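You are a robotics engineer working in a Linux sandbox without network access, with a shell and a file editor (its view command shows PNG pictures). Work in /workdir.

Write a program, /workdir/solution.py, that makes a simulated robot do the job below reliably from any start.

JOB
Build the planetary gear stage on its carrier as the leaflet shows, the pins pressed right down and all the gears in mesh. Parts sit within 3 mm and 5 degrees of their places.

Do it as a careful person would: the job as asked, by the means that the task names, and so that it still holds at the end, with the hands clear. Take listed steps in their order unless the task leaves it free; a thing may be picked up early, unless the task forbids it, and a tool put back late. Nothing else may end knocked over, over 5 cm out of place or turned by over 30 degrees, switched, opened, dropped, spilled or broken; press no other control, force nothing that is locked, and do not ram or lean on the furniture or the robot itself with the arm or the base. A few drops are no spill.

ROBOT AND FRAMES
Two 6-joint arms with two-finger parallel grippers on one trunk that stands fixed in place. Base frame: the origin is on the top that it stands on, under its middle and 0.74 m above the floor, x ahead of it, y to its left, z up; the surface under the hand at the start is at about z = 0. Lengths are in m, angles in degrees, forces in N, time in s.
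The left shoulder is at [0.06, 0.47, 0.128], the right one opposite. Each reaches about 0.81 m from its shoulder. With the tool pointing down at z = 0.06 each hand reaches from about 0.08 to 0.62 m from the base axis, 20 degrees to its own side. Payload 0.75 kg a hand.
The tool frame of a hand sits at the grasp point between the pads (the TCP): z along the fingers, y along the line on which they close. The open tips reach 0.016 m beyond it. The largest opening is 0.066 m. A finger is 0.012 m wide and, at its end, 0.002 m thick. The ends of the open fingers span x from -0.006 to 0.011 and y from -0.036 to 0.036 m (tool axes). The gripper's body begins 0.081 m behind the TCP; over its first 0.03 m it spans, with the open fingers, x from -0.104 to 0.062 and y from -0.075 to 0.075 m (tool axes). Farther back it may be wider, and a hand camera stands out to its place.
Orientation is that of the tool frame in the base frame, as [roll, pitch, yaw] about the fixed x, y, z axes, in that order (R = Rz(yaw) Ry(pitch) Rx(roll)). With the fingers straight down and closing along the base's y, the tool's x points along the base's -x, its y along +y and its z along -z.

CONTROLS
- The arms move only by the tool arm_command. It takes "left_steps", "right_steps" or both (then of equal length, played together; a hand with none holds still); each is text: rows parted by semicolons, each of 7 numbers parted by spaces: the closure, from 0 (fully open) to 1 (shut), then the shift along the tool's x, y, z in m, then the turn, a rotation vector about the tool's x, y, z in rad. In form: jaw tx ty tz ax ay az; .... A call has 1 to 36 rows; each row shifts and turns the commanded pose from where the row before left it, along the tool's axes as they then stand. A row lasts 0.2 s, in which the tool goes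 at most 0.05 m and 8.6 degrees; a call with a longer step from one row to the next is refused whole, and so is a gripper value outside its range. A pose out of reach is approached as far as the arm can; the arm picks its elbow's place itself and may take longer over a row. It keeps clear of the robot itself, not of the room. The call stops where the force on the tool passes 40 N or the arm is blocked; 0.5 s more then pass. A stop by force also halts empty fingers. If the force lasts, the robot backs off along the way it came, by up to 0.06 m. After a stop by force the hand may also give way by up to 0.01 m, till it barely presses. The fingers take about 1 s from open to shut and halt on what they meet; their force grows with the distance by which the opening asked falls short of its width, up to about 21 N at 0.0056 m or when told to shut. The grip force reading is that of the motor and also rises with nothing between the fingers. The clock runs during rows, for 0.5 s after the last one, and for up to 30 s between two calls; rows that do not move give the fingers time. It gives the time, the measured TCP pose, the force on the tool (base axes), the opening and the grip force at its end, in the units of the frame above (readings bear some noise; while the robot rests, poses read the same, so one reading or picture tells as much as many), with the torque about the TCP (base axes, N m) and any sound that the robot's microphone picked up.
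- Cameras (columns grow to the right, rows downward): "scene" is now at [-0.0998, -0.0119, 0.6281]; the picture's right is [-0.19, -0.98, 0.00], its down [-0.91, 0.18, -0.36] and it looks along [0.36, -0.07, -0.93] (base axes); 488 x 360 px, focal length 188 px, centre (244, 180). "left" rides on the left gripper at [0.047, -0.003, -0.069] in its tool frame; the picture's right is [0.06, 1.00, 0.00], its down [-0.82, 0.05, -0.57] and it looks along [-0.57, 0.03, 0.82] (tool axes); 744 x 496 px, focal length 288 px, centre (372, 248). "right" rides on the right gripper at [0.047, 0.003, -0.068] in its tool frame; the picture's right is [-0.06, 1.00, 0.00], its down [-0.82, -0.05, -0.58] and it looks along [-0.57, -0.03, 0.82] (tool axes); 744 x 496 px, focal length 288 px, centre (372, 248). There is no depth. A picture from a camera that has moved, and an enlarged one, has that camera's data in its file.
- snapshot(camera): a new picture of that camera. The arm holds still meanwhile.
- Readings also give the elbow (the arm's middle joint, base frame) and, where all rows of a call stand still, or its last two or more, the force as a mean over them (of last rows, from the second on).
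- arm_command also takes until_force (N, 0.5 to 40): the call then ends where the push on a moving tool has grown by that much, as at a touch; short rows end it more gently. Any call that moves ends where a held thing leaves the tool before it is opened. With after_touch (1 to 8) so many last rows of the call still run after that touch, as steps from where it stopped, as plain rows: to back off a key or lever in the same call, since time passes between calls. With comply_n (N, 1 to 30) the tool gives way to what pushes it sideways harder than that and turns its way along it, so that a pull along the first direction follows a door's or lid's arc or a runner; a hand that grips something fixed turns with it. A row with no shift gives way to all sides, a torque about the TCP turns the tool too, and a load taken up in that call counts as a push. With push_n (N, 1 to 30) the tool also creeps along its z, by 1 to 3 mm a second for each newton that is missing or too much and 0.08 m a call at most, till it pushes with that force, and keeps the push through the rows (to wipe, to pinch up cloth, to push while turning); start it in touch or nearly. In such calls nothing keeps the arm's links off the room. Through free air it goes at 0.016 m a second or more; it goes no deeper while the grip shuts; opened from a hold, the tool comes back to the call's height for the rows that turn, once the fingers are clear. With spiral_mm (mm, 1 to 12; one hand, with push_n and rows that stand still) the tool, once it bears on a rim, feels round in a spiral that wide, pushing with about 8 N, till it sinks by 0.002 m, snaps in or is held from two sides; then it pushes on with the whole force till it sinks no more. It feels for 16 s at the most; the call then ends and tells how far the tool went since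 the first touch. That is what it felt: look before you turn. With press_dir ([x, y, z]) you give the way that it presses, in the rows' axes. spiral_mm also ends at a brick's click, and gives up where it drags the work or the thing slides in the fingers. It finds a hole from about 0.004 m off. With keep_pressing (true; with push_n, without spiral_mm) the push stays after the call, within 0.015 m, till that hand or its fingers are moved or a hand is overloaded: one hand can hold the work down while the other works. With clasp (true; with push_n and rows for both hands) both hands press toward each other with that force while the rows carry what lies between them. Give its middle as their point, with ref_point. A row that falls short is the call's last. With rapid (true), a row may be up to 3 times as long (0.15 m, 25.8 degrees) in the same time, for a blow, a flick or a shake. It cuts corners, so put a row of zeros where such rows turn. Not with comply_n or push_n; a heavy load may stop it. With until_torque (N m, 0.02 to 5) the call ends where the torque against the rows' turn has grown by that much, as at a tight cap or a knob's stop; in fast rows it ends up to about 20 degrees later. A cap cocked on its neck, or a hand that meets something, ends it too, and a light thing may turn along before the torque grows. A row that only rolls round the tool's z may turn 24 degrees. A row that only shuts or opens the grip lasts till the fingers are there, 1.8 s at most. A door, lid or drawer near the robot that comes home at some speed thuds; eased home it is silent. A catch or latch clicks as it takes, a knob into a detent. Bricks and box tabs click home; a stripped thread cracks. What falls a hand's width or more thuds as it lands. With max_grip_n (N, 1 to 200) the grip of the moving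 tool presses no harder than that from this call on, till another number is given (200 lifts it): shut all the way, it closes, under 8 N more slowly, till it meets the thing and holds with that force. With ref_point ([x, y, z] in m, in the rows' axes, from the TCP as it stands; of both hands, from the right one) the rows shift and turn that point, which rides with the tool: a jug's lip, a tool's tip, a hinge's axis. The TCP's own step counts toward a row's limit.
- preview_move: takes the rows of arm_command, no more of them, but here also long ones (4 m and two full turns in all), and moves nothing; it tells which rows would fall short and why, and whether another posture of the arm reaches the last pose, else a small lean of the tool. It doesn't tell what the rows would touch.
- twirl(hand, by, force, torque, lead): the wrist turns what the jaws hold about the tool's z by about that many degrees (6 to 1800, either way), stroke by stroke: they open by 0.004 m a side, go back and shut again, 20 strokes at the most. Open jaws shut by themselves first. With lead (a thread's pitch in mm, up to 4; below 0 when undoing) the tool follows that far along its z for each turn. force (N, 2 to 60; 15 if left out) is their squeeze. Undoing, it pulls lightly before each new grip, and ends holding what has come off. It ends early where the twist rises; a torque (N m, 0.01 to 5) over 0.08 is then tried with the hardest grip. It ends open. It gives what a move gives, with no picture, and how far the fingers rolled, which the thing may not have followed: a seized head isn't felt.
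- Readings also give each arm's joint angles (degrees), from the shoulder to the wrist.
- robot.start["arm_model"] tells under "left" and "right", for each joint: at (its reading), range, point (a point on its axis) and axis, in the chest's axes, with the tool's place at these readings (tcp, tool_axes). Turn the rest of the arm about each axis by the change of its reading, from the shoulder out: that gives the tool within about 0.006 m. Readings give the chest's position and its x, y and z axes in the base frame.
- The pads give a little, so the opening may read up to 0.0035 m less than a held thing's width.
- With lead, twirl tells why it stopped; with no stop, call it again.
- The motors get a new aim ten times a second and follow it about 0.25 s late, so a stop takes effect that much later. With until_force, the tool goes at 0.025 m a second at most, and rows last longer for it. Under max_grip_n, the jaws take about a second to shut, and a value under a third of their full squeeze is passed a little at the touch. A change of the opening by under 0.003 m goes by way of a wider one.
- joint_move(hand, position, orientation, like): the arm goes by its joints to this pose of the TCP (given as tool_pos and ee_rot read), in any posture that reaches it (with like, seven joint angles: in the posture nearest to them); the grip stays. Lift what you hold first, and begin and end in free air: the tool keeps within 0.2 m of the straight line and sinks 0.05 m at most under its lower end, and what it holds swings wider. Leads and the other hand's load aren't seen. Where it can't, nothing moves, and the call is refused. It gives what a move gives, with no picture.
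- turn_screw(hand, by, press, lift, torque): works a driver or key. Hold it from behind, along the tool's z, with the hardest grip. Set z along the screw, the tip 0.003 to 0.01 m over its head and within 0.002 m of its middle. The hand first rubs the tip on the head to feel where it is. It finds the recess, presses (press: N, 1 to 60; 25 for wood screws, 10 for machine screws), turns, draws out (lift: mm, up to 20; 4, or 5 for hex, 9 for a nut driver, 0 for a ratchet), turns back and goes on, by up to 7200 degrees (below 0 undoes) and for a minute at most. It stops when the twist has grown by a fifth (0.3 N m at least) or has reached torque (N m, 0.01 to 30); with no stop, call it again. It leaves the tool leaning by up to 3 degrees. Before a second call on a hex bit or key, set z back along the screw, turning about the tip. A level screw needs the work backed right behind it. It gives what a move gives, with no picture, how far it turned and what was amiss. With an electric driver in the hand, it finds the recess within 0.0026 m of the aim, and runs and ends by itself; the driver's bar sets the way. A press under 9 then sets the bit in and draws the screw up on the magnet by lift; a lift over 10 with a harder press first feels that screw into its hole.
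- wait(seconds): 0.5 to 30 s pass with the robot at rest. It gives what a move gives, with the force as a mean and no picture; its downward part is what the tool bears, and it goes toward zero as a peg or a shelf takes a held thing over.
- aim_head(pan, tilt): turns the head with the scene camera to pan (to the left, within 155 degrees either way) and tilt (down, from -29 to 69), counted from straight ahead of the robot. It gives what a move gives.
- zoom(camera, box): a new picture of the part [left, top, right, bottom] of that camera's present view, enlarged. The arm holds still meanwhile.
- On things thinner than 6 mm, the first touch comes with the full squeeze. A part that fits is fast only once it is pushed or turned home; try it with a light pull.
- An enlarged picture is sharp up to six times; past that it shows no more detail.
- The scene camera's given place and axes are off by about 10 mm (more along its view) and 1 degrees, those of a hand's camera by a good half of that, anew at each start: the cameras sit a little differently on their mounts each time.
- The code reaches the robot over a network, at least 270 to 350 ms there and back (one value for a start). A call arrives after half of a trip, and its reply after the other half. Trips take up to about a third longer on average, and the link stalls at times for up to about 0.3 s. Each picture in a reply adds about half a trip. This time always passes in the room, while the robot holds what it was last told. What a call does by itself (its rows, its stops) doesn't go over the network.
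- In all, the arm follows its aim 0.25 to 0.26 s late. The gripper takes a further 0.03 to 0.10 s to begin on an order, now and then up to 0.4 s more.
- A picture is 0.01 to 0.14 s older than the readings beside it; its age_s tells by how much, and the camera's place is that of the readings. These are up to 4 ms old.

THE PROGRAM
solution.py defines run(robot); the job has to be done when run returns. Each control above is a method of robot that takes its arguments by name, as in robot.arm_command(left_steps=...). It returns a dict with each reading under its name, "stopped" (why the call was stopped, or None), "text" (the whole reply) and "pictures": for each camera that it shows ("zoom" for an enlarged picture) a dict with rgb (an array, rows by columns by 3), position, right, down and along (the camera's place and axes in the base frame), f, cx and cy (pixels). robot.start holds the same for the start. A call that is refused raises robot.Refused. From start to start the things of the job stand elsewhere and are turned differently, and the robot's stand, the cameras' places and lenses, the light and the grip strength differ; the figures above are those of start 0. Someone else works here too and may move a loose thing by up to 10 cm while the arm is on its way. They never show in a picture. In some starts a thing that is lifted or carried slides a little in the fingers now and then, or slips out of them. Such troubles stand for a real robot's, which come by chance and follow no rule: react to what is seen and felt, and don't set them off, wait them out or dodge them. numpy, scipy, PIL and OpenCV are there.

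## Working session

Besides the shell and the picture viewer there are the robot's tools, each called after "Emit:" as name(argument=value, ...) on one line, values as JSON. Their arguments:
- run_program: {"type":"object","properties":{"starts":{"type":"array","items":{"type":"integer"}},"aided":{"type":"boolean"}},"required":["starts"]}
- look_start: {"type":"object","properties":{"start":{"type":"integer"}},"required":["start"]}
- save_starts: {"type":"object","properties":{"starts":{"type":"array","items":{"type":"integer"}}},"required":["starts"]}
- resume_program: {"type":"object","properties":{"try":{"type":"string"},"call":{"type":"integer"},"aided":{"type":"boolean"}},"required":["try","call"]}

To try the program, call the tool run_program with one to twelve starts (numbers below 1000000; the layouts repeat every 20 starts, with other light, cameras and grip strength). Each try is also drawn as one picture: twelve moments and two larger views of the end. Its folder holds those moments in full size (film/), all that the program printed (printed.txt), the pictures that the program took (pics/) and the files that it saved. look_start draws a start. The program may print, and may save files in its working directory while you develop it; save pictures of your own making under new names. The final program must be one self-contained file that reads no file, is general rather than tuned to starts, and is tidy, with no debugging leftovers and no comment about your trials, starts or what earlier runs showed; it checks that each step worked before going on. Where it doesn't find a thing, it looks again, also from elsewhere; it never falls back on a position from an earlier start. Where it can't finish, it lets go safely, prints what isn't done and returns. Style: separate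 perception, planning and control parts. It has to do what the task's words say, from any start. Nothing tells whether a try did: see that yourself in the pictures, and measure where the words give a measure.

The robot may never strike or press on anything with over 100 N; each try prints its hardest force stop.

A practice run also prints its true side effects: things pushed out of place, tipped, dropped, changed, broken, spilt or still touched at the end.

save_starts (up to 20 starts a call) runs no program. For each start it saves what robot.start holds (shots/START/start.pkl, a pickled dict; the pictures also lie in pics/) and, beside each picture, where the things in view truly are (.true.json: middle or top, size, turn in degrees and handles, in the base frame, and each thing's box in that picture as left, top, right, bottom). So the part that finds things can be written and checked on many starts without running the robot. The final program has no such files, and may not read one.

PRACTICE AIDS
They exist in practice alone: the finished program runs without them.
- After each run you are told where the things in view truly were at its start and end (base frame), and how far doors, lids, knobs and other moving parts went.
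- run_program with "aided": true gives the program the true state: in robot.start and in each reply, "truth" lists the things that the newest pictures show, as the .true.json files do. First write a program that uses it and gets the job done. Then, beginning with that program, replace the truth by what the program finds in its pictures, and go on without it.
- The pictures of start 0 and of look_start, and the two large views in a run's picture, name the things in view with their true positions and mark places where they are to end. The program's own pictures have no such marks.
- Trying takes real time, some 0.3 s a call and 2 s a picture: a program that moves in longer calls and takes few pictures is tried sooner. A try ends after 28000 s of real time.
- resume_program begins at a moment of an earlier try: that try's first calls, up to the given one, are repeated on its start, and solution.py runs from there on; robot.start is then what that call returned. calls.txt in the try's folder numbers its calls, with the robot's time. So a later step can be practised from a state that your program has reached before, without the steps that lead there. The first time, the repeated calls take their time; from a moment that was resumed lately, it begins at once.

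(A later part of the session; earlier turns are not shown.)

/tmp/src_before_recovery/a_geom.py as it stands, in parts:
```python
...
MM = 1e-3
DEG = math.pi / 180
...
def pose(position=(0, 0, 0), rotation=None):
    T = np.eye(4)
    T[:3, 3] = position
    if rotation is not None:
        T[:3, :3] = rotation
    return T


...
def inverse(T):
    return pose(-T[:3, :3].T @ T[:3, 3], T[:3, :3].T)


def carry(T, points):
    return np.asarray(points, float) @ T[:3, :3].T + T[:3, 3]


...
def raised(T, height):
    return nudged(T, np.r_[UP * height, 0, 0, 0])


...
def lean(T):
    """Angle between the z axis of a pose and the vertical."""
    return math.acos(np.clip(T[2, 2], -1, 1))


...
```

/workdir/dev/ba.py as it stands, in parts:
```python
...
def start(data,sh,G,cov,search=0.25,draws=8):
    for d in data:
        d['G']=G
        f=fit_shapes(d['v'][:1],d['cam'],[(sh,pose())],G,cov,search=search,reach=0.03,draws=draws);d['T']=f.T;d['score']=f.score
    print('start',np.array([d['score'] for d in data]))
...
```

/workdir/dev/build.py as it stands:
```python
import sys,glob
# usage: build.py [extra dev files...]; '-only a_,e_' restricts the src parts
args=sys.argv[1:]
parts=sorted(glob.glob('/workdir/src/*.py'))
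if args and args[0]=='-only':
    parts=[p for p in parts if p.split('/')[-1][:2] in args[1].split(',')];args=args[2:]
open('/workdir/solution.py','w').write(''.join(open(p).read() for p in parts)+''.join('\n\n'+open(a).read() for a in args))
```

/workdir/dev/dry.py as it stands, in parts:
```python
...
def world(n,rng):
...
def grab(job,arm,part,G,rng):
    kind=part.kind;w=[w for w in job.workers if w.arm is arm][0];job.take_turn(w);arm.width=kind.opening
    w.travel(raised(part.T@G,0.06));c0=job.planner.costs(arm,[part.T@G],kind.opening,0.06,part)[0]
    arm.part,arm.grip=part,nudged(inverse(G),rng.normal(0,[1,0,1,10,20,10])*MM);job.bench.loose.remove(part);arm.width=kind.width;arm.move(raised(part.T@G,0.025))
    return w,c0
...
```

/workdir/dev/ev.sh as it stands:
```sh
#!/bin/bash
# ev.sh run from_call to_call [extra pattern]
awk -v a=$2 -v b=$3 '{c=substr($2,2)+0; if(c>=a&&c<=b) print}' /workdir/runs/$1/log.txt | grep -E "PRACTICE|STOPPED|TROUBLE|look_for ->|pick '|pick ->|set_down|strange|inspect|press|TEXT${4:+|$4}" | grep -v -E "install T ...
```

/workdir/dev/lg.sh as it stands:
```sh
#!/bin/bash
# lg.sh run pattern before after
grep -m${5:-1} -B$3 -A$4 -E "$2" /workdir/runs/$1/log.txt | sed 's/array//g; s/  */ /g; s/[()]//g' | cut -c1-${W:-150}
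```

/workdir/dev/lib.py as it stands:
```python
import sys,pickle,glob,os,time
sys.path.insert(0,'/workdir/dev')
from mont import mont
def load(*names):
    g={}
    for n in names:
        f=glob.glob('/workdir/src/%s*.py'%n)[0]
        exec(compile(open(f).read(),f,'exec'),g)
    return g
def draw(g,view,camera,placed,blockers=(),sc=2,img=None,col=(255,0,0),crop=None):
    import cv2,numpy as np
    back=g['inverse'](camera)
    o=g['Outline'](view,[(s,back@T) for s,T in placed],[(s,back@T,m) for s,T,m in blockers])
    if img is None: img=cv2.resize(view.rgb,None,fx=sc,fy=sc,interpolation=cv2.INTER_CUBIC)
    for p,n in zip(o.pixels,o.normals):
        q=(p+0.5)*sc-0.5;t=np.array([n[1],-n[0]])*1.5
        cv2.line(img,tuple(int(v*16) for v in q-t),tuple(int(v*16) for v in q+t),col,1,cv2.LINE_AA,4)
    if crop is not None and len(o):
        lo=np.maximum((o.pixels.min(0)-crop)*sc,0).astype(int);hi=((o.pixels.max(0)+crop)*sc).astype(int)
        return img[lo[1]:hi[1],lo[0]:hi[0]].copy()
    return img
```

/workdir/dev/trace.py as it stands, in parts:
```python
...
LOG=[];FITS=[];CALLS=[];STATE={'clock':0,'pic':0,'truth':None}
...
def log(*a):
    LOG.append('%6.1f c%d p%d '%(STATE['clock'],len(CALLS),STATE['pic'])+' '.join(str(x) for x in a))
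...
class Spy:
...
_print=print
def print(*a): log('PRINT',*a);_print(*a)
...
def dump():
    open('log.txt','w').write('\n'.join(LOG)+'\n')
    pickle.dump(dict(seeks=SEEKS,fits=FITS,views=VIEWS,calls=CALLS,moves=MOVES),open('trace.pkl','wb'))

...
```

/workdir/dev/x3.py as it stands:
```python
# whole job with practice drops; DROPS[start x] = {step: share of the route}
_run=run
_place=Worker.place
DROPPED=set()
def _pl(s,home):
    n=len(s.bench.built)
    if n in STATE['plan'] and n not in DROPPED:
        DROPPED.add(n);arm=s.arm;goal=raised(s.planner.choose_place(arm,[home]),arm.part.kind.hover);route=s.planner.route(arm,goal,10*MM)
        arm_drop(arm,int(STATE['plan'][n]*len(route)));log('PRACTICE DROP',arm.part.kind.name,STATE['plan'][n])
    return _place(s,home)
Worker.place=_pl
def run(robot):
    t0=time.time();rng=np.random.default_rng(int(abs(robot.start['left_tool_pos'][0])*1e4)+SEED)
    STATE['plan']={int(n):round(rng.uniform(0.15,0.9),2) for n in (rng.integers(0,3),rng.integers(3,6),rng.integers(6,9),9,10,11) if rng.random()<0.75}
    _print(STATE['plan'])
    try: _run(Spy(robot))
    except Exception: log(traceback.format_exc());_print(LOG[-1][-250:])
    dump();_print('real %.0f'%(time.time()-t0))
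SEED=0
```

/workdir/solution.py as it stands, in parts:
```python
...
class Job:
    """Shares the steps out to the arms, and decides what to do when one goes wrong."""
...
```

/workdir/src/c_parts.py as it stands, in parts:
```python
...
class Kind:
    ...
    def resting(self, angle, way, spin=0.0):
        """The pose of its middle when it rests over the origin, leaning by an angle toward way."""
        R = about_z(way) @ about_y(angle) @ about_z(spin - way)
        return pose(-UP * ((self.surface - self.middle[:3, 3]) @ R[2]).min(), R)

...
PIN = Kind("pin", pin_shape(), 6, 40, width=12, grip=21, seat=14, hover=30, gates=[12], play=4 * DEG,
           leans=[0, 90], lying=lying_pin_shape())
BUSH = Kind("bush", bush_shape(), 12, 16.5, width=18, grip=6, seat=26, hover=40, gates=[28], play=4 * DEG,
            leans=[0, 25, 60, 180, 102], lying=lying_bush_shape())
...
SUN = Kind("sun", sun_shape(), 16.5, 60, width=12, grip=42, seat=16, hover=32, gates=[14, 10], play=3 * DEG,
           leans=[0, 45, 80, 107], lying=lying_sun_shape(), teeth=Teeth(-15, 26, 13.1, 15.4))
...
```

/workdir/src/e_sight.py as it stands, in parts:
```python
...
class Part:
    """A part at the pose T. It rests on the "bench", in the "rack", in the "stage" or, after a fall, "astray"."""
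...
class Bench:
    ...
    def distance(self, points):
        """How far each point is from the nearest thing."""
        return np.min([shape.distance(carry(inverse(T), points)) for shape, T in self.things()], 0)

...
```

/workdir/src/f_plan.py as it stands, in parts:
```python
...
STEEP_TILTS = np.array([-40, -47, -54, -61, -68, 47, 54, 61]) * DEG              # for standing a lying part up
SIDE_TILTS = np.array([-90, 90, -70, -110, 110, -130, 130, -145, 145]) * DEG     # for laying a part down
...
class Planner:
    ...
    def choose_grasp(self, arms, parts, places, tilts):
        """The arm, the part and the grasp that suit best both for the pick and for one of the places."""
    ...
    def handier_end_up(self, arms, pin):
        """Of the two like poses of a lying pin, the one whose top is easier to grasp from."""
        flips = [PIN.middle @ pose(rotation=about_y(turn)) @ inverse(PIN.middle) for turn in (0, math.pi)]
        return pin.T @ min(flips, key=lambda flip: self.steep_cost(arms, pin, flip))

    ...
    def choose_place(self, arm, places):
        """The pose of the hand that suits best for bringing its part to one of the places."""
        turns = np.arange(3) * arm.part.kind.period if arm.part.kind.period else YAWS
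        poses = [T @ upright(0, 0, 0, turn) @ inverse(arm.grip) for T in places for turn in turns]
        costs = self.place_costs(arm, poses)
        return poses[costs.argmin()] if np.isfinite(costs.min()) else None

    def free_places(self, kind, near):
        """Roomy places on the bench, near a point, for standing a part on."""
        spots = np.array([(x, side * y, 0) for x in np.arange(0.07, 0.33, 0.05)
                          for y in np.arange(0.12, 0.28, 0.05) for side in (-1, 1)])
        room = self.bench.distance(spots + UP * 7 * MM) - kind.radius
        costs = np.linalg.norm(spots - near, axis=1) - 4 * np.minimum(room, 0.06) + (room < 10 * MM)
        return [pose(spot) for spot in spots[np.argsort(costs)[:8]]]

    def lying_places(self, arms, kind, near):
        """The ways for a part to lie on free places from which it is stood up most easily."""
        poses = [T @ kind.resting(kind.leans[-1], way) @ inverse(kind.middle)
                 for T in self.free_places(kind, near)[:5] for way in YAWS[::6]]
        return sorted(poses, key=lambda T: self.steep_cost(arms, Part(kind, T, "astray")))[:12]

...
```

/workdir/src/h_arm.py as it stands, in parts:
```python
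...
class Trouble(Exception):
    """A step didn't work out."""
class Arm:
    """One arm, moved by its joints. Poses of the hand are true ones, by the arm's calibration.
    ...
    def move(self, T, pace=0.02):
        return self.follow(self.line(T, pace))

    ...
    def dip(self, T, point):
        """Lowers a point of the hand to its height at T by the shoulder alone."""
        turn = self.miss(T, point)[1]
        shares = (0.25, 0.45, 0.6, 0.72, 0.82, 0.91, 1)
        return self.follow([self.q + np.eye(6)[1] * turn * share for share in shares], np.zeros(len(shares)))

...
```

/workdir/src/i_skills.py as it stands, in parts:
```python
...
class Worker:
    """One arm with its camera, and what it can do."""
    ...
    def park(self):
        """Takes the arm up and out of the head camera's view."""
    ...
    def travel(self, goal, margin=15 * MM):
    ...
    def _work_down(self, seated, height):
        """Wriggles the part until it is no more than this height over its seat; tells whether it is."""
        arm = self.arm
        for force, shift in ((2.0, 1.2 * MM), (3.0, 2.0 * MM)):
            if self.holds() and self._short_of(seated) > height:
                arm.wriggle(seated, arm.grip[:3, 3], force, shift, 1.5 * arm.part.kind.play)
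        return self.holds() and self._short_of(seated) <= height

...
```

```bash
cd /workdir/dev; cat >> x3.py <<'EOF'
_feed=Worker._feed;_wr=Arm.wriggle
def _fd(s,seated):
    if len(s.bench.built)==STATE.get('press'):
        STATE['press']=None;STATE['nopush']=True;arm=s.arm;g=arm.part.kind.gates[0];arm.dip(raised(seated,g-6*MM),arm.grip[:3,3]);return s._work_down(seated,g-3*MM)
    STATE['nopush']=False
    return _feed(s,seated)
Worker._feed=_fd
Arm.wriggle=lambda s,T,p,force,*a: True if STATE.get('nopush') and force>4 else _wr(s,T,p,force,*a)
EOF
cat > x4.py <<'EOF'
def run(robot):
    t0=time.time();rng=np.random.default_rng(int(abs(robot.start['left_tool_pos'][0])*1e4)+1)
    STATE['plan']={int(n):round(rng.uniform(0.15,0.9),2) for n in (rng.integers(1,3),3,rng.integers(4,6))};STATE['press']=0
    _print(STATE['plan'])
    _step=Job.step
    Job.step=lambda s,k,h: _step(s,k,h) if k in (PIN,BUSH) else None
    try: _run(Spy(robot))
    except Exception: log(traceback.format_exc());_print(LOG[-1][-250:])
    dump();_print('real %.0f'%(time.time()-t0))
EOF
cd ..; python3 dev/build.py dev/trace.py dev/x3.py dev/x4.py; python3 - <<'EOF'
import sys;sys.path.insert(0,'/workdir/dev')
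from dry import *
# lying parts: dry run of rearrange
rng=np.random.default_rng(1)
for n in range(6):
    job=world(n*3,rng);b=job.bench;kind=[PIN,BUSH,SUN][n%3];b.loose.remove([p for p in b.loose if p.kind is kind][0])
    for w in job.workers: w.park()
    for j in range(3):
        while True:
            T=pose((rng.uniform(0,0.36),rng.uniform(-0.3,0.3),0))@kind.resting(math.pi if kind is BUSH and j==0 else kind.leans[-1],rng.uniform(0,6.28))@inverse(kind.middle)
            if b.distance(carry(T,kind.surface)).min()>0.002 and np.hypot(*T[:2,3])>0.08: break
        part=Part(kind,T,'astray');b.loose.append(part);t0=time.time();line='%s %s %.0f:'%(kind.name,(T[:2,3]*1e3).round(),lean(T)/DEG)
        try:
            for k in range(3):
                if lean(part.T)<0.3: break
                if kind is PIN: part.T=job.planner.handier_end_up(job.arms,part)
                places=job.planner.free_places(kind,part.T[:3,3]);arm,_,G=job.planner.choose_grasp(job.arms,[part],places,STEEP_TILTS)
                if arm is None: places=job.planner.lying_places(job.arms,kind,part.T[:3,3]);arm,_,G=job.planner.choose_grasp(job.arms,[part],places,SIDE_TILTS)
                if arm is None: raise Trouble('none')
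                w,c=grab(job,arm,part,G,rng);goal=job.planner.choose_place(arm,places);w.travel(None if goal is None else raised(goal,0.025),0.01)
                part.T=goal@arm.grip;arm.part=None;b.loose.append(part);arm.move(raised(goal,0.04));line+=' %s%.0f->%s %.0f;'%(arm.name[0],180-lean(G)/DEG,(part.T[:2,3]*1e3).round(),lean(part.T)/DEG)
        except Trouble as t: line+=' !!! %s'%t
        if part in b.loose: b.loose.remove(part)
        for w in job.workers: w.arm.part=None
        print(line,'%.0fs'%(time.time()-t0),flush=True)
EOF
```

```text
pin [125. 154.] 90: l54->[120. 120.] 0; 3s
pin [  80. -200.] 90: r47->[ 170. -170.] 0; 4s
pin [ 10. 101.] 90: l54->[120. 220.] 0; 5s
bush [259. 201.] 180: l130->[312. 170.] 102; l47->[270. 270.] 0; 10s
bush [302. 238.] 102: l47->[220. 220.] 0; 3s
bush [ 255. -198.] 102: r54->[ 170. -170.] 0; 5s
sun [ 272. -243.] 107: r61->[ 120. -270.] 0; 4s
sun [  46. -206.] 107: r61->[  70. -270.] 0; 2s
sun [ 157. -194.] 107: r68->[ 320. -270.] 0; 3s
pin [ 319. -178.] 90: r47->[ 120. -170.] 0; 4s
pin [121. 142.] 90: l47->[ 70. 270.] 0; 3s
pin [111. 153.] 90: l47->[ 70. 270.] 0; 4s
bush [279.  18.] 180: l130->[270. 262.] 102; l47->[170. 270.] 0; 12s
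bush [  14. -203.] 102: r47->[ 220. -170.] 0; 5s
bush [296. 262.] 102: l54->[220. 170.] 0; 3s
sun [ 290. -114.] 107: r110->[ 340. -150.] 107; r68->[ 320. -270.] 0; 9s
sun [ 187. -224.] 107: r68->[ 270. -220.] 0; 2s
sun [ 41. 301.] 107: l61->[120. 170.] 0; 3s
```

Emit:
run_program(starts=[101,102,105,107,108,116], aided=true)

```text
start 101: the program ran to its end; ended at 662 s after 289 calls; force stops 0; side effects: none; picture: runs/019_start101/film.png
truly, at the start (base frame, m): flanged bronze bush middle [0.014, 0.125, 0.008], turned -90.0 degrees; planet gear middle [0.013, -0.097, 0.007], turned -74.0 degrees; flanged bronze bush middle [-0.035, 0.134, 0.008], turned -53.0 degrees; planet gear middle [0.155, -0.215, 0.007], turned -91.0 degrees; flanged bronze bush middle [0.02, 0.169, 0.008], turned -110.0 degrees; planet gear middle [0.09, -0.25, 0.007], turned -43.0 degrees; sun gear shaft middle [0.215, -0.389, 0.036], turned -90.0 degrees; carrier plate middle [0.219, 0.238, 0.01], turned -95.0 degrees; ring gear middle [0.227, 0.1, 0.007], turned -101.0 degrees; steel parts dish middle [0.495, 0.43, 0.021], turned -90.0 degrees; paint brush middle [0.515, -0.51, 0.008], turned -76.0 degrees
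truly, at the end (base frame, m): flanged bronze bush middle [0.134, -0.078, 0.034], turned -60.0 degrees; planet gear middle [0.013, -0.097, 0.007], turned -74.0 degrees; flanged bronze bush middle [0.133, -0.021, 0.034], turned -40.0 degrees; planet gear middle [0.155, -0.215, 0.007], turned -91.0 degrees; flanged bronze bush middle [0.183, -0.051, 0.034], turned -52.0 degrees; planet gear middle [0.09, -0.25, 0.007], turned -43.0 degrees; sun gear shaft middle [0.215, -0.389, 0.036], turned -90.0 degrees; carrier plate middle [0.219, 0.238, 0.01], turned -95.0 degrees; ring gear middle [0.227, 0.1, 0.007], turned -101.0 degrees; planet pin middle [0.133, -0.078, 0.034], turned -75.0 degrees; planet pin middle [0.133, -0.021, 0.034], turned -53.0 degrees; planet pin middle [0.183, -0.05, 0.035], turned -60.0 degrees; steel parts dish middle [0.495, 0.43, 0.021], turned -90.0 degrees; paint brush middle [0.515, -0.51, 0.008], turned -76.0 degrees
{2: 0.72, 3: 0.84, 4: 0.85}
Trying again: the pin isn't seen in its place.
Trying again: the right arm was stopped on its way.
Trying again: the left arm was stopped on its way.
Trying again: the left arm was stopped on its way.
Not fitted: planet, planet, planet, ring, sun, plate.
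real 862

start 102: the program ran to its end; ended at 848 s after 356 calls; force stops 0; side effects: none; picture: runs/019_start102/film.png
truly, at the start (base frame, m): flanged bronze bush middle [0.023, 0.172, 0.008], turned -128.0 degrees; planet gear middle [0.006, -0.119, 0.007], turned -59.0 degrees; flanged bronze bush middle [-0.023, 0.192, 0.008], turned -84.0 degrees; planet gear middle [0.102, -0.194, 0.007], turned -117.0 degrees; flanged bronze bush middle [0.082, 0.266, 0.008], turned -89.0 degrees; planet gear middle [0.081, -0.312, 0.007], turned -53.0 degrees; sun gear shaft middle [0.215, -0.289, 0.036], turned -90.0 degrees; carrier plate middle [0.262, 0.368, 0.01], turned -98.0 degrees; ring gear middle [0.199, 0.219, 0.007], turned -119.0 degrees; planet pin middle [0.215, -0.193, 0.024], turned -90.0 degrees; steel parts dish middle [0.495, 0.53, 0.021], turned -90.0 degrees; paint brush middle [0.515, -0.41, 0.008], turned -76.0 degrees; gear stage leaflet middle [0.458, 0.144, 0.133], turned -84.0 degrees
truly, at the end (base frame, m): flanged bronze bush middle [0.134, 0.079, 0.034], turned -113.0 degrees; planet gear middle [0.006, -0.119, 0.007], turned -59.0 degrees; flanged bronze bush middle [0.183, 0.05, 0.034], turned -46.0 degrees; planet gear middle [0.102, -0.194, 0.007], turned -117.0 degrees; flanged bronze bush middle [0.134, 0.021, 0.034], turned -82.0 degrees; planet gear middle [0.081, -0.312, 0.007], turned -53.0 degrees; sun gear shaft middle [0.215, -0.289, 0.036], turned -90.0 degrees; carrier plate middle [0.262, 0.368, 0.01], turned -98.0 degrees; ring gear middle [0.199, 0.219, 0.007], turned -119.0 degrees; planet pin middle [0.134, 0.021, 0.034], turned -74.0 degrees; planet pin middle [0.133, 0.079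, 0.034], turned 18.0 degrees; planet pin middle [0.183, 0.05, 0.034], turned 66.0 degrees; steel parts dish middle [0.495, 0.53, 0.021], turned -90.0 degrees; paint brush middle [0.515, -0.41, 0.008], turned -76.0 degrees; gear stage leaflet middle [0.458, 0.144, 0.133], turned -84.0 degrees
{1: 0.37, 3: 0.48, 4: 0.2}
Trying again: the pin isn't seen in its place.
Trying again: the pin isn't where it was.
Trying again: the right arm was stopped on its way.
Trying again: the left arm was stopped on its way.
Trying again: the left arm was stopped on its way.
Not fitted: planet, planet, planet, ring, sun, plate.
real 1052

start 105: the program ran to its end; ended at 728 s after 288 calls; force stops 0; side effects: none; picture: runs/019_start105/film.png
truly, at the start (base frame, m): flanged bronze bush middle [0.044, 0.186, 0.008], turned -124.0 degrees; planet gear middle [0.165, -0.06, 0.007], turned -60.0 degrees; flanged bronze bush middle [-0.026, 0.187, 0.008], turned -103.0 degrees; planet gear middle [0.042, -0.186, 0.007], turned -81.0 degrees; flanged bronze bush middle [0.041, 0.309, 0.008], turned -124.0 degrees; planet gear middle [0.129, -0.314, 0.007], turned -112.0 degrees; sun gear shaft middle [0.215, -0.289, 0.036], turned -90.0 degrees; carrier plate middle [0.188, 0.379, 0.01], turned -99.0 degrees; ring gear middle [0.198, 0.245, 0.007], turned -84.0 degrees; steel parts dish middle [0.495, 0.53, 0.021], turned -90.0 degrees; paint brush middle [0.515, -0.41, 0.008], turned -76.0 degrees
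truly, at the end (base frame, m): flanged bronze bush middle [0.134, 0.078, 0.034], turned -110.0 degrees; planet gear middle [0.165, -0.06, 0.007], turned -60.0 degrees; flanged bronze bush middle [0.133, 0.021, 0.034], turned -89.0 degrees; planet gear middle [0.042, -0.186, 0.007], turned -81.0 degrees; flanged bronze bush middle [0.183, 0.05, 0.034], turned -102.0 degrees; planet gear middle [0.129, -0.314, 0.007], turned -112.0 degrees; sun gear shaft middle [0.215, -0.289, 0.036], turned -90.0 degrees; carrier plate middle [0.188, 0.379, 0.01], turned -99.0 degrees; ring gear middle [0.198, 0.245, 0.007], turned -84.0 degrees; planet pin middle [0.134, 0.021, 0.034], turned -74.0 degrees; planet pin middle [0.133, 0.078, 0.034], turned -20.0 degrees; planet pin middle [0.183, 0.05, 0.034], turned -70.0 degrees; steel parts dish middle [0.495, 0.53, 0.021], turned -90.0 degrees; paint brush middle [0.515, -0.41, 0.008], turned -76.0 degrees
{1: 0.88, 3: 0.29, 5: 0.68}
Trying again: the pin isn't seen in its place.
Trying again: the right arm was stopped on its way.
Trying again: the left arm was stopped on its way.
Trying again: the left arm was stopped on its way.
Not fitted: planet, planet, planet, ring, sun, plate.
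real 977

start 107: the program ran to its end; ended at 604 s after 270 calls; force stops 0; side effects: none; picture: runs/019_start107/film.png
truly, at the start (base frame, m): flanged bronze bush middle [0.1, 0.144, 0.008], turned -95.0 degrees; planet gear middle [0.135, -0.174, 0.007], turned -86.0 degrees; flanged bronze bush middle [0.023, 0.096, 0.008], turned -66.0 degrees; planet gear middle [0.014, -0.239, 0.007], turned -97.0 degrees; flanged bronze bush middle [0.065, 0.288, 0.008], turned -109.0 degrees; planet gear middle [0.01, -0.318, 0.007], turned -88.0 degrees; sun gear shaft middle [0.215, -0.389, 0.036], turned -90.0 degrees; carrier plate middle [0.218, 0.34, 0.01], turned -47.0 degrees; ring gear middle [0.217, 0.159, 0.007], turned -81.0 degrees; planet pin middle [0.215, -0.251, 0.024], turned -90.0 degrees; planet pin middle [0.215, -0.293, 0.024], turned -90.0 degrees; planet pin middle [0.215, -0.335, 0.024], turned -90.0 degrees; gear stage leaflet middle [0.465, 0.016, 0.133], turned -100.0 degrees; paint brush middle [0.515, -0.51, 0.008], turned -76.0 degrees
truly, at the end (base frame, m): flanged bronze bush middle [0.133, -0.021, 0.034], turned -116.0 degrees; planet gear middle [0.135, -0.174, 0.007], turned -86.0 degrees; flanged bronze bush middle [0.133, -0.078, 0.034], turned -81.0 degrees; planet gear middle [0.014, -0.239, 0.007], turned -97.0 degrees; flanged bronze bush middle [0.183, -0.05, 0.034], turned -97.0 degrees; planet gear middle [0.01, -0.318, 0.007], turned -88.0 degrees; sun gear shaft middle [0.215, -0.389, 0.036], turned -90.0 degrees; carrier plate middle [0.218, 0.34, 0.01], turned -47.0 degrees; ring gear middle [0.217, 0.159, 0.007], turned -81.0 degrees; planet pin middle [0.133, -0.078, 0.034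], turned -119.0 degrees; planet pin middle [0.183, -0.05, 0.034], turned -52.0 degrees; steel parts dish middle [0.495, 0.43, 0.021], turned -90.0 degrees; paint brush middle [0.515, -0.51, 0.008], turned -76.0 degrees
{2: 0.56, 3: 0.65, 4: 0.74}
Trying again: the right arm was stopped on its way.
Trying again: the left arm was stopped on its way.
Trying again: the left arm was stopped on its way.
Not fitted: planet, planet, planet, ring, sun, plate.
real 800

start 108: the program ran to its end; ended at 662 s after 305 calls; force stops 0; side effects: none; picture: runs/019_start108/film.png
truly, at the start (base frame, m): flanged bronze bush middle [0.096, 0.112, 0.008], turned -53.0 degrees; planet gear middle [0.139, -0.232, 0.007], turned -76.0 degrees; flanged bronze bush middle [0.037, 0.19, 0.008], turned -117.0 degrees; planet gear middle [0.059, -0.251, 0.007], turned -54.0 degrees; flanged bronze bush middle [-0.033, 0.237, 0.008], turned -52.0 degrees; planet gear middle [0.127, -0.312, 0.007], turned -79.0 degrees; sun gear shaft middle [0.215, -0.389, 0.036], turned -90.0 degrees; carrier plate middle [0.251, 0.322, 0.01], turned -75.0 degrees; ring gear middle [0.216, 0.133, 0.007], turned -110.0 degrees; planet pin middle [0.215, -0.251, 0.024], turned -90.0 degrees; planet pin middle [0.215, -0.293, 0.024], turned -90.0 degrees; planet pin middle [0.215, -0.335, 0.024], turned -90.0 degrees; steel parts dish middle [0.495, 0.43, 0.021], turned -90.0 degrees; paint brush middle [0.515, -0.51, 0.008], turned -76.0 degrees; gear stage leaflet middle [0.466, -0.079, 0.133], turned -79.0 degrees
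truly, at the end (base frame, m): flanged bronze bush middle [0.133, -0.021, 0.034], turned -87.0 degrees; planet gear middle [0.139, -0.232, 0.007], turned -76.0 degrees; flanged bronze bush middle [0.133, -0.078, 0.034], turned -155.0 degrees; planet gear middle [0.059, -0.251, 0.007], turned -54.0 degrees; flanged bronze bush middle [0.183, -0.05, 0.034], turned -26.0 degrees; planet gear middle [0.127, -0.312, 0.007], turned -79.0 degrees; sun gear shaft middle [0.215, -0.389, 0.036], turned -90.0 degrees; carrier plate middle [0.251, 0.322, 0.01], turned -75.0 degrees; ring gear middle [0.216, 0.133, 0.007], turned -110.0 degrees; planet pin middle [0.133, -0.079, 0.035], turned 168.0 degrees; planet pin middle [0.133, -0.021, 0.034], turned -63.0 degrees; planet pin middle [0.183, -0.05, 0.034], turned -44.0 degrees; steel parts dish middle [0.495, 0.43, 0.021], turned -90.0 degrees; paint brush middle [0.515, -0.51, 0.008], turned -76.0 degrees
{2: 0.34, 3: 0.75, 4: 0.42}
Trying again: the right arm was stopped on its way.
Trying again: the pin isn't where it was.
Trying again: the left arm was stopped on its way.
Trying again: the left arm was stopped on its way.
Not fitted: planet, planet, planet, ring, sun, plate.
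real 868

start 116: the program ran to its end; ended at 752 s after 335 calls; force stops 0; side effects: none; picture: runs/019_start116/film.png
truly, at the start (base frame, m): flanged bronze bush middle [0.25, -0.24, 0.008], turned 104.0 degrees; planet gear middle [0.241, 0.057, 0.007], turned 126.0 degrees; flanged bronze bush middle [0.255, -0.319, 0.008], turned 72.0 degrees; planet gear middle [0.24, 0.147, 0.007], turned 112.0 degrees; flanged bronze bush middle [0.141, -0.281, 0.008], turned 73.0 degrees; planet gear middle [0.131, 0.145, 0.007], turned 92.0 degrees; sun gear shaft middle [0.035, 0.239, 0.036], turned 90.0 degrees; carrier plate middle [0.199, -0.472, 0.01], turned 92.0 degrees; ring gear middle [0.02, -0.243, 0.007], turned 64.0 degrees; planet pin middle [0.035, 0.101, 0.024], turned 90.0 degrees; planet pin middle [0.035, 0.143, 0.024], turned 90.0 degrees; planet pin middle [0.035, 0.185, 0.024], turned 90.0 degrees
truly, at the end (base frame, m): flanged bronze bush middle [0.116, -0.071, 0.034], turned 134.0 degrees; planet gear middle [0.241, 0.057, 0.007], turned 126.0 degrees; flanged bronze bush middle [0.116, -0.129, 0.034], turned 120.0 degrees; planet gear middle [0.24, 0.147, 0.007], turned 112.0 degrees; flanged bronze bush middle [0.067, -0.1, 0.034], turned -32.0 degrees; planet gear middle [0.131, 0.145, 0.007], turned 92.0 degrees; sun gear shaft middle [0.035, 0.239, 0.036], turned 90.0 degrees; carrier plate middle [0.199, -0.472, 0.01], turned 92.0 degrees; ring gear middle [0.02, -0.243, 0.007], turned 64.0 degrees; planet pin middle [0.116, -0.072, 0.034], turned 82.0 degrees; planet pin middle [0.116, -0.129, 0.035], turned 41.0 degrees; planet pin middle [0.067, -0.1, 0.034], turned 97.0 degrees
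{1: 0.8, 3: 0.52, 4: 0.67}
Trying again: the left arm was stopped on its way.
Trying again: the right arm was stopped on its way.
Trying again: the right arm was stopped on its way.
Not fitted: planet, planet, planet, ring, sun, plate.
real 961
```

```bash
cd /workdir; for s in 101 102 105 107 108 116; do echo == $s; W=135 dev/ev.sh 019_start$s 0 400 | grep -v -E "travel TROUBLE|STOPPED practice|pick ->|inspect -> True|set_down (pin|bush)|TEXT ..heard" ; done
```

```text
== 101
c36 p15 inspect TROUBLE the pin isn't seen in its place
c46 p22 strange_spots -> [[0.21, -0.056]]
c52 p24 look_for -> '0.16', [183.01, -48.89, 41.87], 'lean 2', ['pin', [0.184, -0.05, 0.042], 1, [0.022, 0.062]]
c105 p36 PRACTICE DROP pin 0.72
c120 p43 strange_spots -> []
c125 p45 look_for -> '0.18', [ 162.77, -115.86, 30.18], 'lean 1', ['pin', [0.162, -0.116, 0.03], 0, [0.01, 0.05]]
c163 p55 PRACTICE DROP bush 0.84
c179 p62 strange_spots -> [[0.221, -0.049]]
c184 p64 look_for -> '0.37', [218.52, -48.99, 18.13], 'lean 0', ['bush', [0.219, -0.05, 0.018], 0, [0.01, 0.027]]
c219 p71 PRACTICE DROP bush 0.85
c235 p78 strange_spots -> [[0.13, 0.016]]
c240 p80 look_for -> '0.38', [129.18, 14.41, 18.01], 'lean 0', ['bush', [0.131, 0.015, 0.018], 0, [0.01, 0.027]]
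== 102
c43 p16 inspect TROUBLE the pin isn't seen in its place
c53 p23 strange_spots -> []
c64 p28 look_for -> '0.12', [170.12, 39.61, 30.77], 'lean 86', ['pin', [0.17, 0.04, 0.032], 90, [0.025, 0.039]]
c68 p29 pick TROUBLE the pin isn't where it was
c78 p36 strange_spots -> []
c83 p38 look_for -> '-0.02', [147.77, 59.59, 28.19], 'lean 94', ['pin', [0.148, 0.06, 0.032], 90, [0.024, 0.041]]
c88 p40 look_for -> '0.12', [147.68, 59.65, 32.14], 'lean 86', ['pin', [0.148, 0.06, 0.032], 90, [0.024, 0.041]]
c112 p43 set_down -> [ 120.27, -119.71, 0.68], 0.24740591469007683
c146 p51 PRACTICE DROP pin 0.37
c161 p58 strange_spots -> [[0.168, -0.137]]
c166 p60 look_for -> '0.15', [ 169.81, -138.94, 7.03], 'lean 93', ['pin', [0.171, -0.139, 0.006], 90, [-0.002, 0.014]]
c189 p63 set_down -> [ 320.91, -269.13, 1.59], 0.1599290724840253
c248 p75 PRACTICE DROP bush 0.48
c263 p82 strange_spots -> []
c293 p89 PRACTICE DROP bush 0.2
c308 p96 strange_spots -> []
== 105
c43 p16 inspect TROUBLE the pin isn't seen in its place
c53 p23 strange_spots -> []
c64 p28 look_for -> '0.18', [182.28, 50.38, 42.51], 'lean 1', ['pin', [0.183, 0.05, 0.042], 1, [0.022, 0.062]]
c95 p35 PRACTICE DROP pin 0.88
c111 p42 strange_spots -> []
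c116 p44 look_for -> '0.05', [134.18, 48.78, 46.43], 'lean 1', ['pin', [0.134, 0.049, 0.046], 0, [0.026, 0.066]]
c121 p46 look_for -> '-0.05', [133.31, 51.63, 30.82], 'lean 5', ['pin', [0.134, 0.049, 0.046], 0, [0.026, 0.066]]
c174 p58 PRACTICE DROP bush 0.29
c189 p65 strange_spots -> []
c240 p78 PRACTICE DROP bush 0.68
c255 p85 strange_spots -> []
c260 p87 look_for -> '0.34', [124.4 , 45.77, 34.7 ], 'lean 0', ['bush', [0.125, 0.046, 0.034], 0, [0.026, 0.043]]
== 107
c38 p15 inspect -> np.False_, [ 0.25, 0.59, 7.11, 1.7 , -0.07, 0. ]
c48 p16 press -> snap
c79 p24 PRACTICE DROP pin 0.56
c94 p31 strange_spots -> [[0.2, -0.187]]
c99 p33 look_for -> '0.10', [ 202.13, -187.82, 6.91], 'lean 87', ['pin', [0.202, -0.188, 0.006], 90, [-0.002, 0.014]]
c119 p36 set_down -> [ 120.08, -267.57, 0.21], 0.613316758009331
c155 p46 PRACTICE DROP bush 0.65
c171 p53 strange_spots -> [[0.144, 0.023]]
c176 p55 look_for -> '0.39', [142.39, 25.17, 17.7 ], 'lean 1', ['bush', [0.142, 0.024, 0.018], 0, [0.01, 0.027]]
c205 p62 PRACTICE DROP bush 0.74
c220 p69 strange_spots -> [[0.125, 0.005]]
c225 p71 look_for -> '0.40', [126.21, 4.71, 17.8 ], 'lean 0', ['bush', [0.126, 0.005, 0.018], 0, [0.01, 0.027]]
== 108
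c38 p16 inspect -> np.False_, [ 0.23, 0.18, 7.14, -0.18, -0.36, -0. ]
c48 p17 press -> snap
c82 p26 PRACTICE DROP pin 0.34
c97 p33 strange_spots -> [[0.185, -0.2]]
c102 p35 look_for -> '0.14', [ 186.96, -202.29, 7.11], 'lean 89', ['pin', [0.188, -0.203, 0.006], 90, [-0.002, 0.014]]
c107 p37 pick TROUBLE the pin isn't where it was
c117 p44 strange_spots -> [[0.273, -0.177]]
c122 p46 look_for -> '0.01', [ 274.74, -179.05, 7.13], 'lean 92', ['pin', [0.276, -0.179, 0.006], 90, [-0.001, 0.013]]
c148 p49 set_down -> [ 271.87, -269.52, -0.79], 0.343899975244759
c186 p59 PRACTICE DROP bush 0.75
c202 p66 strange_spots -> []
c207 p68 look_for -> '0.20', [182.09, -30.88, 35.35], 'lean 3', ['bush', [0.183, -0.031, 0.034], 0, [0.026, 0.043], 'pin', [0.183, -0.0
c240 p75 PRACTICE DROP bush 0.42
c255 p82 strange_spots -> []
== 116
c38 p15 inspect -> np.False_, [-0.11, 0.09, 4.13, 0.87, 0.28, -0. ]
c46 p16 press -> snap
c58 p19 PRACTICE DROP pin 0.8
c74 p26 strange_spots -> [[0.239, 0.537], [0.162, -0.136]]
c79 p28 look_for -> '-0.22', [236.01, 547.65, 12. ], 'lean 89', []
c92 p33 look_for -> '0.16', [ 157.04, -134.98, 15.7 ], 'lean 90', ['pin', [0.157, -0.134, 0.016], 90, [0.008, 0.024]]
c112 p36 set_down -> [ 170.18, -219.03, -0.16], 0.4346782335445635
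c171 p49 PRACTICE DROP bush 0.52
c186 p56 strange_spots -> [[0.122, -0.245], [0.228, 0.536]]
c191 p58 look_for -> '0.25', [ 121.49, -245.55, 9.79], 'lean 105', ['bush', [0.123, -0.246, 0.01], 102, [-0.006, 0.027]]
c211 p61 set_down -> [ 166.21, -273.85, 10.61], 101.61512313587583
c230 p64 set_down -> [ 320.62, -170.21, 4.32], 0.015931570572843504
c263 p72 PRACTICE DROP bush 0.67
c278 p79 strange_spots -> [[0.17, -0.166], [0.243, 0.537]]
c283 p81 look_for -> '0.39', [ 169.42, -166.11, 19.58], 'lean 1', ['bush', [0.17, -0.166, 0.018], 0, [0.01, 0.027]]
```

```bash
cd /workdir; W=140 dev/lg.sh 019_start102 "inspect TROUBLE" 9 32 | grep -v "stand\|travel"; W=140 dev/lg.sh 019_start107 "press ->" 14 5
```

```text
 79.8 c37 p15 fit#47 v11 fixture 0.72 n228 [-0.18 0.03 0.04 -0.03 0.02 0.01]
 79.8 c37 p15 turn_to_mesh -> 0.0
 79.8 c37 p15 poise -> True, [ 0.81, -0.05, 0. , 0.66, -0.18, -0. ], 'h 3.4', {'tries': 0}
 84.5 c38 p15 dip -> True, [ 0.83, 0.59, 1.96, -0.9 , 0.19, -0.11], [-1.8, -6.7, 1.7]
 87.5 c40 p15 set_fingers -> 18.0 -> 17.6
 89.9 c41 p15 release -> [183.82, 49.81, 23.71], 'lean 0.9'
 91.6 c42 p15 set_fingers -> 42.0 -> 41.6
 91.6 c43 p16 fit#48 v12 fixture 0.67 n375 [-0.22 -0.24 -0.55 0.19 0.23 0.08]
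 91.6 c43 p16 fit#49 v12 pin 0.13 n62 [ 0.1 0.04 1.99 -1.06 0.43 -0. ]
 91.6 c43 p16 inspect TROUBLE the pin isn't seen in its place
 91.6 c43 p16 install TROUBLE the pin isn't seen in its place
 91.6 c43 p16 PRINT Trying again: the pin isn't seen in its place.
 91.6 c43 p16 install 'pin', [182.7 , 49.85, 14. ]
 105.1 c53 p23 survey -> ['pin', [214.0, -151.0], 'pin', [214.0, -193.0], 'sun', [215.0, -289.0], 'ring', [199.0, 219.0], 'plate', [253.0, 3
 105.1 c53 p23 strange_spots -> []
 105.1 c53 p23 fit#51 v0 fingers 0.86 n132 [ 2.72 -0.43 0.98 0.13 -0.12 0.35]
 119.1 c55 p24 fit#52 v15 fixture 0.74 n521 [-5.07 -4.8 5.61 -2. 1.63 3.03]
 123.6 c57 p25 fit#53 v16 fixture 0.73 n509 [ 1.7 1.14 -0.39 -0.2 0.55 -0.03]
 128.6 c59 p26 fit#54 v17 fixture 0.71 n502 [ 0.89 0.01 -0. -0.22 0.29 0.02]
 128.6 c59 p26 calibrate -> [-0.63, 0.56, 0.22, 2.66, 0.86, 1.98, -0.03, -0.19], [ 0.29, -0.33, -0.04, 0.13, -0.32, 0.13], [0.17, 0.07, 0.08
 128.6 c59 p26 look_for 'pin', [182.7 , 49.85, 0. ], True
 130.8 c60 p26 set_fingers -> 66.0 -> 65.9
 141.5 c64 p28 look_for -> '0.12', [170.12, 39.61, 30.77], 'lean 86', ['planet pin', [0.17, 0.04, 0.032], 90, [0.025, 0.039]]
 141.5 c64 p28 pick 'left', 'pin', [153.95, 27.93, 32.11], 'tilt 40'
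 151.5 c65 p28 set_fingers -> 32.0 -> 31.9
 160.9 c68 p29 fit#55 v20 pin 0.28 n87 [ 4.45 18.81 2.89 -0.29 0.38 -0.39]
 160.9 c68 p29 fit#56 v20 lying pin 0.07 n72 [10.07 8.25 -0.36 -0.05 0.05 -0.39]
 160.9 c68 p29 pick TROUBLE the pin isn't where it was
 160.9 c68 p29 install TROUBLE the pin isn't where it was
 160.9 c68 p29 PRINT Trying again: the pin isn't where it was.
 160.9 c68 p29 install 'pin', [182.7 , 49.85, 14. ]
 174.3 c78 p36 survey -> ['pin', [214.0, -151.0], 'pin', [214.0, -193.0], 'sun', [215.0, -289.0], 'ring', [199.0, 219.0], 'plate', [253.0, 3
 68.4 c32 p14 poise -> True, [-0.03, 0.67, -0. , 0.3 , -0.25, 0. ], 'h 5.2', {'tries': 0}
 72.8 c33 p14 dip -> True, [ 0.33, 0.53, 2.44, -0.44, 0.31, -0. ], [-2.1, -3. , 1.1]
 75.5 c35 p14 set_fingers -> 18.0 -> 17.6
 77.8 c36 p14 release -> [182.69, -49.91, 21.75], 'lean 0.5'
 79.4 c37 p14 set_fingers -> 42.0 -> 41.6
 79.4 c38 p15 fit#35 v11 fixture 0.69 n349 [-0.05 0.5 0.29 -0.07 -0.07 0.01]
 79.4 c38 p15 fit#36 v11 pin 0.79 n66 [ 0.23 -0. 7.1 1.7 -0.07 0. ]
 79.4 c38 p15 inspect -> np.False_, [ 0.25, 0.59, 7.11, 1.7 , -0.07, 0. ]
 81.4 c39 p15 travel -> 'right', [-0.07, -0.08, -0.64, 0.12, -0.05, 0.06], 'q', [72., 19., 91., 4., 72., -3.]
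 83.2 c40 p15 set_fingers -> 0.0 -> 0.0
 83.2 c41 p16 fit#37 v12 fixture 0.67 n343 [ 0.2 -0.56 0.06 0.3 -0.06 0.02]
 86.3 c43 p16 poise -> True, [-0.96, -0.17, -0. , -0. , 0.29, 0.04], 'h 3.4', {'tries': 4}
 88.8 c44 p16 dip -> True, [ 0.79, 0.11, 2.14, 0.07, -0.22, 0.06], [-1.9, -5.1, 2.4]
 93.3 c46 p16 TEXT ['heard: snap']
 96.3 c48 p16 press -> snap
 98.2 c49 p16 set_fingers -> 42.0 -> 42.5
 98.2 c50 p17 fit#38 v13 fixture 0.70 n347 [-0.05 0.75 -0.11 -0.26 0.03 -0.04]
 98.2 c50 p17 fit#39 v13 pin 0.81 n60 [ 0.21 -0.2 -1.66 2.74 0.25 0. ]
 98.2 c50 p17 inspect -> True, [ 0.12, 0.76, -1.63, 2.74, 0.25, 0. ]
 98.2 c50 p17 step -> 'TRUTH', [182.69, -50.25, 14. ], ['planet pin', [0.183, -0.051, 0.034], 3, [0.014, 0.055]]
```

```bash
cd /workdir; ls; ls dev src; wc -l src/*.py; cat dev/build.py
```

```text
dev
pics
runs
shots
solution.py
src
start0
dev:
a.txt
b.txt
ba.py
ba2.py
base.py
bias.py
build.py
cams0.pkl
dry.py
e1.py
e2.py
e3.py
ed.py
ev.sh
fb.py
fingba.py
fixP.pkl
fixba.py
fixgeo.py
fr.py
kin.py
kinfit.py
layouts.pkl
lg.sh
lib.py
mklay.py
mont.py
mv.py
mv2.py
mv3.py
ov.py
partba.py
pb.py
pb2.py
ph.py
ph2.py
plot.py
q1.py
q10.py
q11.py
q12.py
q13.py
q14.py
q15.py
q16.py
q17.py
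q2.py
q3.py
q4.py
q5.py
q6.py
q7.py
q8.py
q9.py
rackba.py
reg.py
scenecams.pkl
scn.py
show.py
sm.py
steps.py
stiff.py
t_fing.py
t_scene.py
t_scene2.py
trace.py
x1.py
x2.py
x3.py
x4.py
x_prev.py
x_scene.py
x_steps.py

src:
a_geom.py
b_edges.py
c_parts.py
d_scene.py
e_sight.py
f_plan.py
g_linkage.py
h_arm.py
i_skills.py
j_main.py
  104 src/a_geom.py
  309 src/b_edges.py
  270 src/c_parts.py
  116 src/d_scene.py
  217 src/e_sight.py
  165 src/f_plan.py
  131 src/g_linkage.py
  197 src/h_arm.py
  261 src/i_skills.py
  165 src/j_main.py
 1935 total
import sys,glob
# usage: build.py [extra dev files...]; '-only a_,e_' restricts the src parts
args=sys.argv[1:]
parts=sorted(glob.glob('/workdir/src/*.py'))
if args and args[0]=='-only':
    parts=[p for p in parts if p.split('/')[-1][:2] in args[1].split(',')];args=args[2:]
open('/workdir/solution.py','w').write(''.join(open(p).read() for p in parts)+''.join('\n\n'+open(a).read() for a in args))
```

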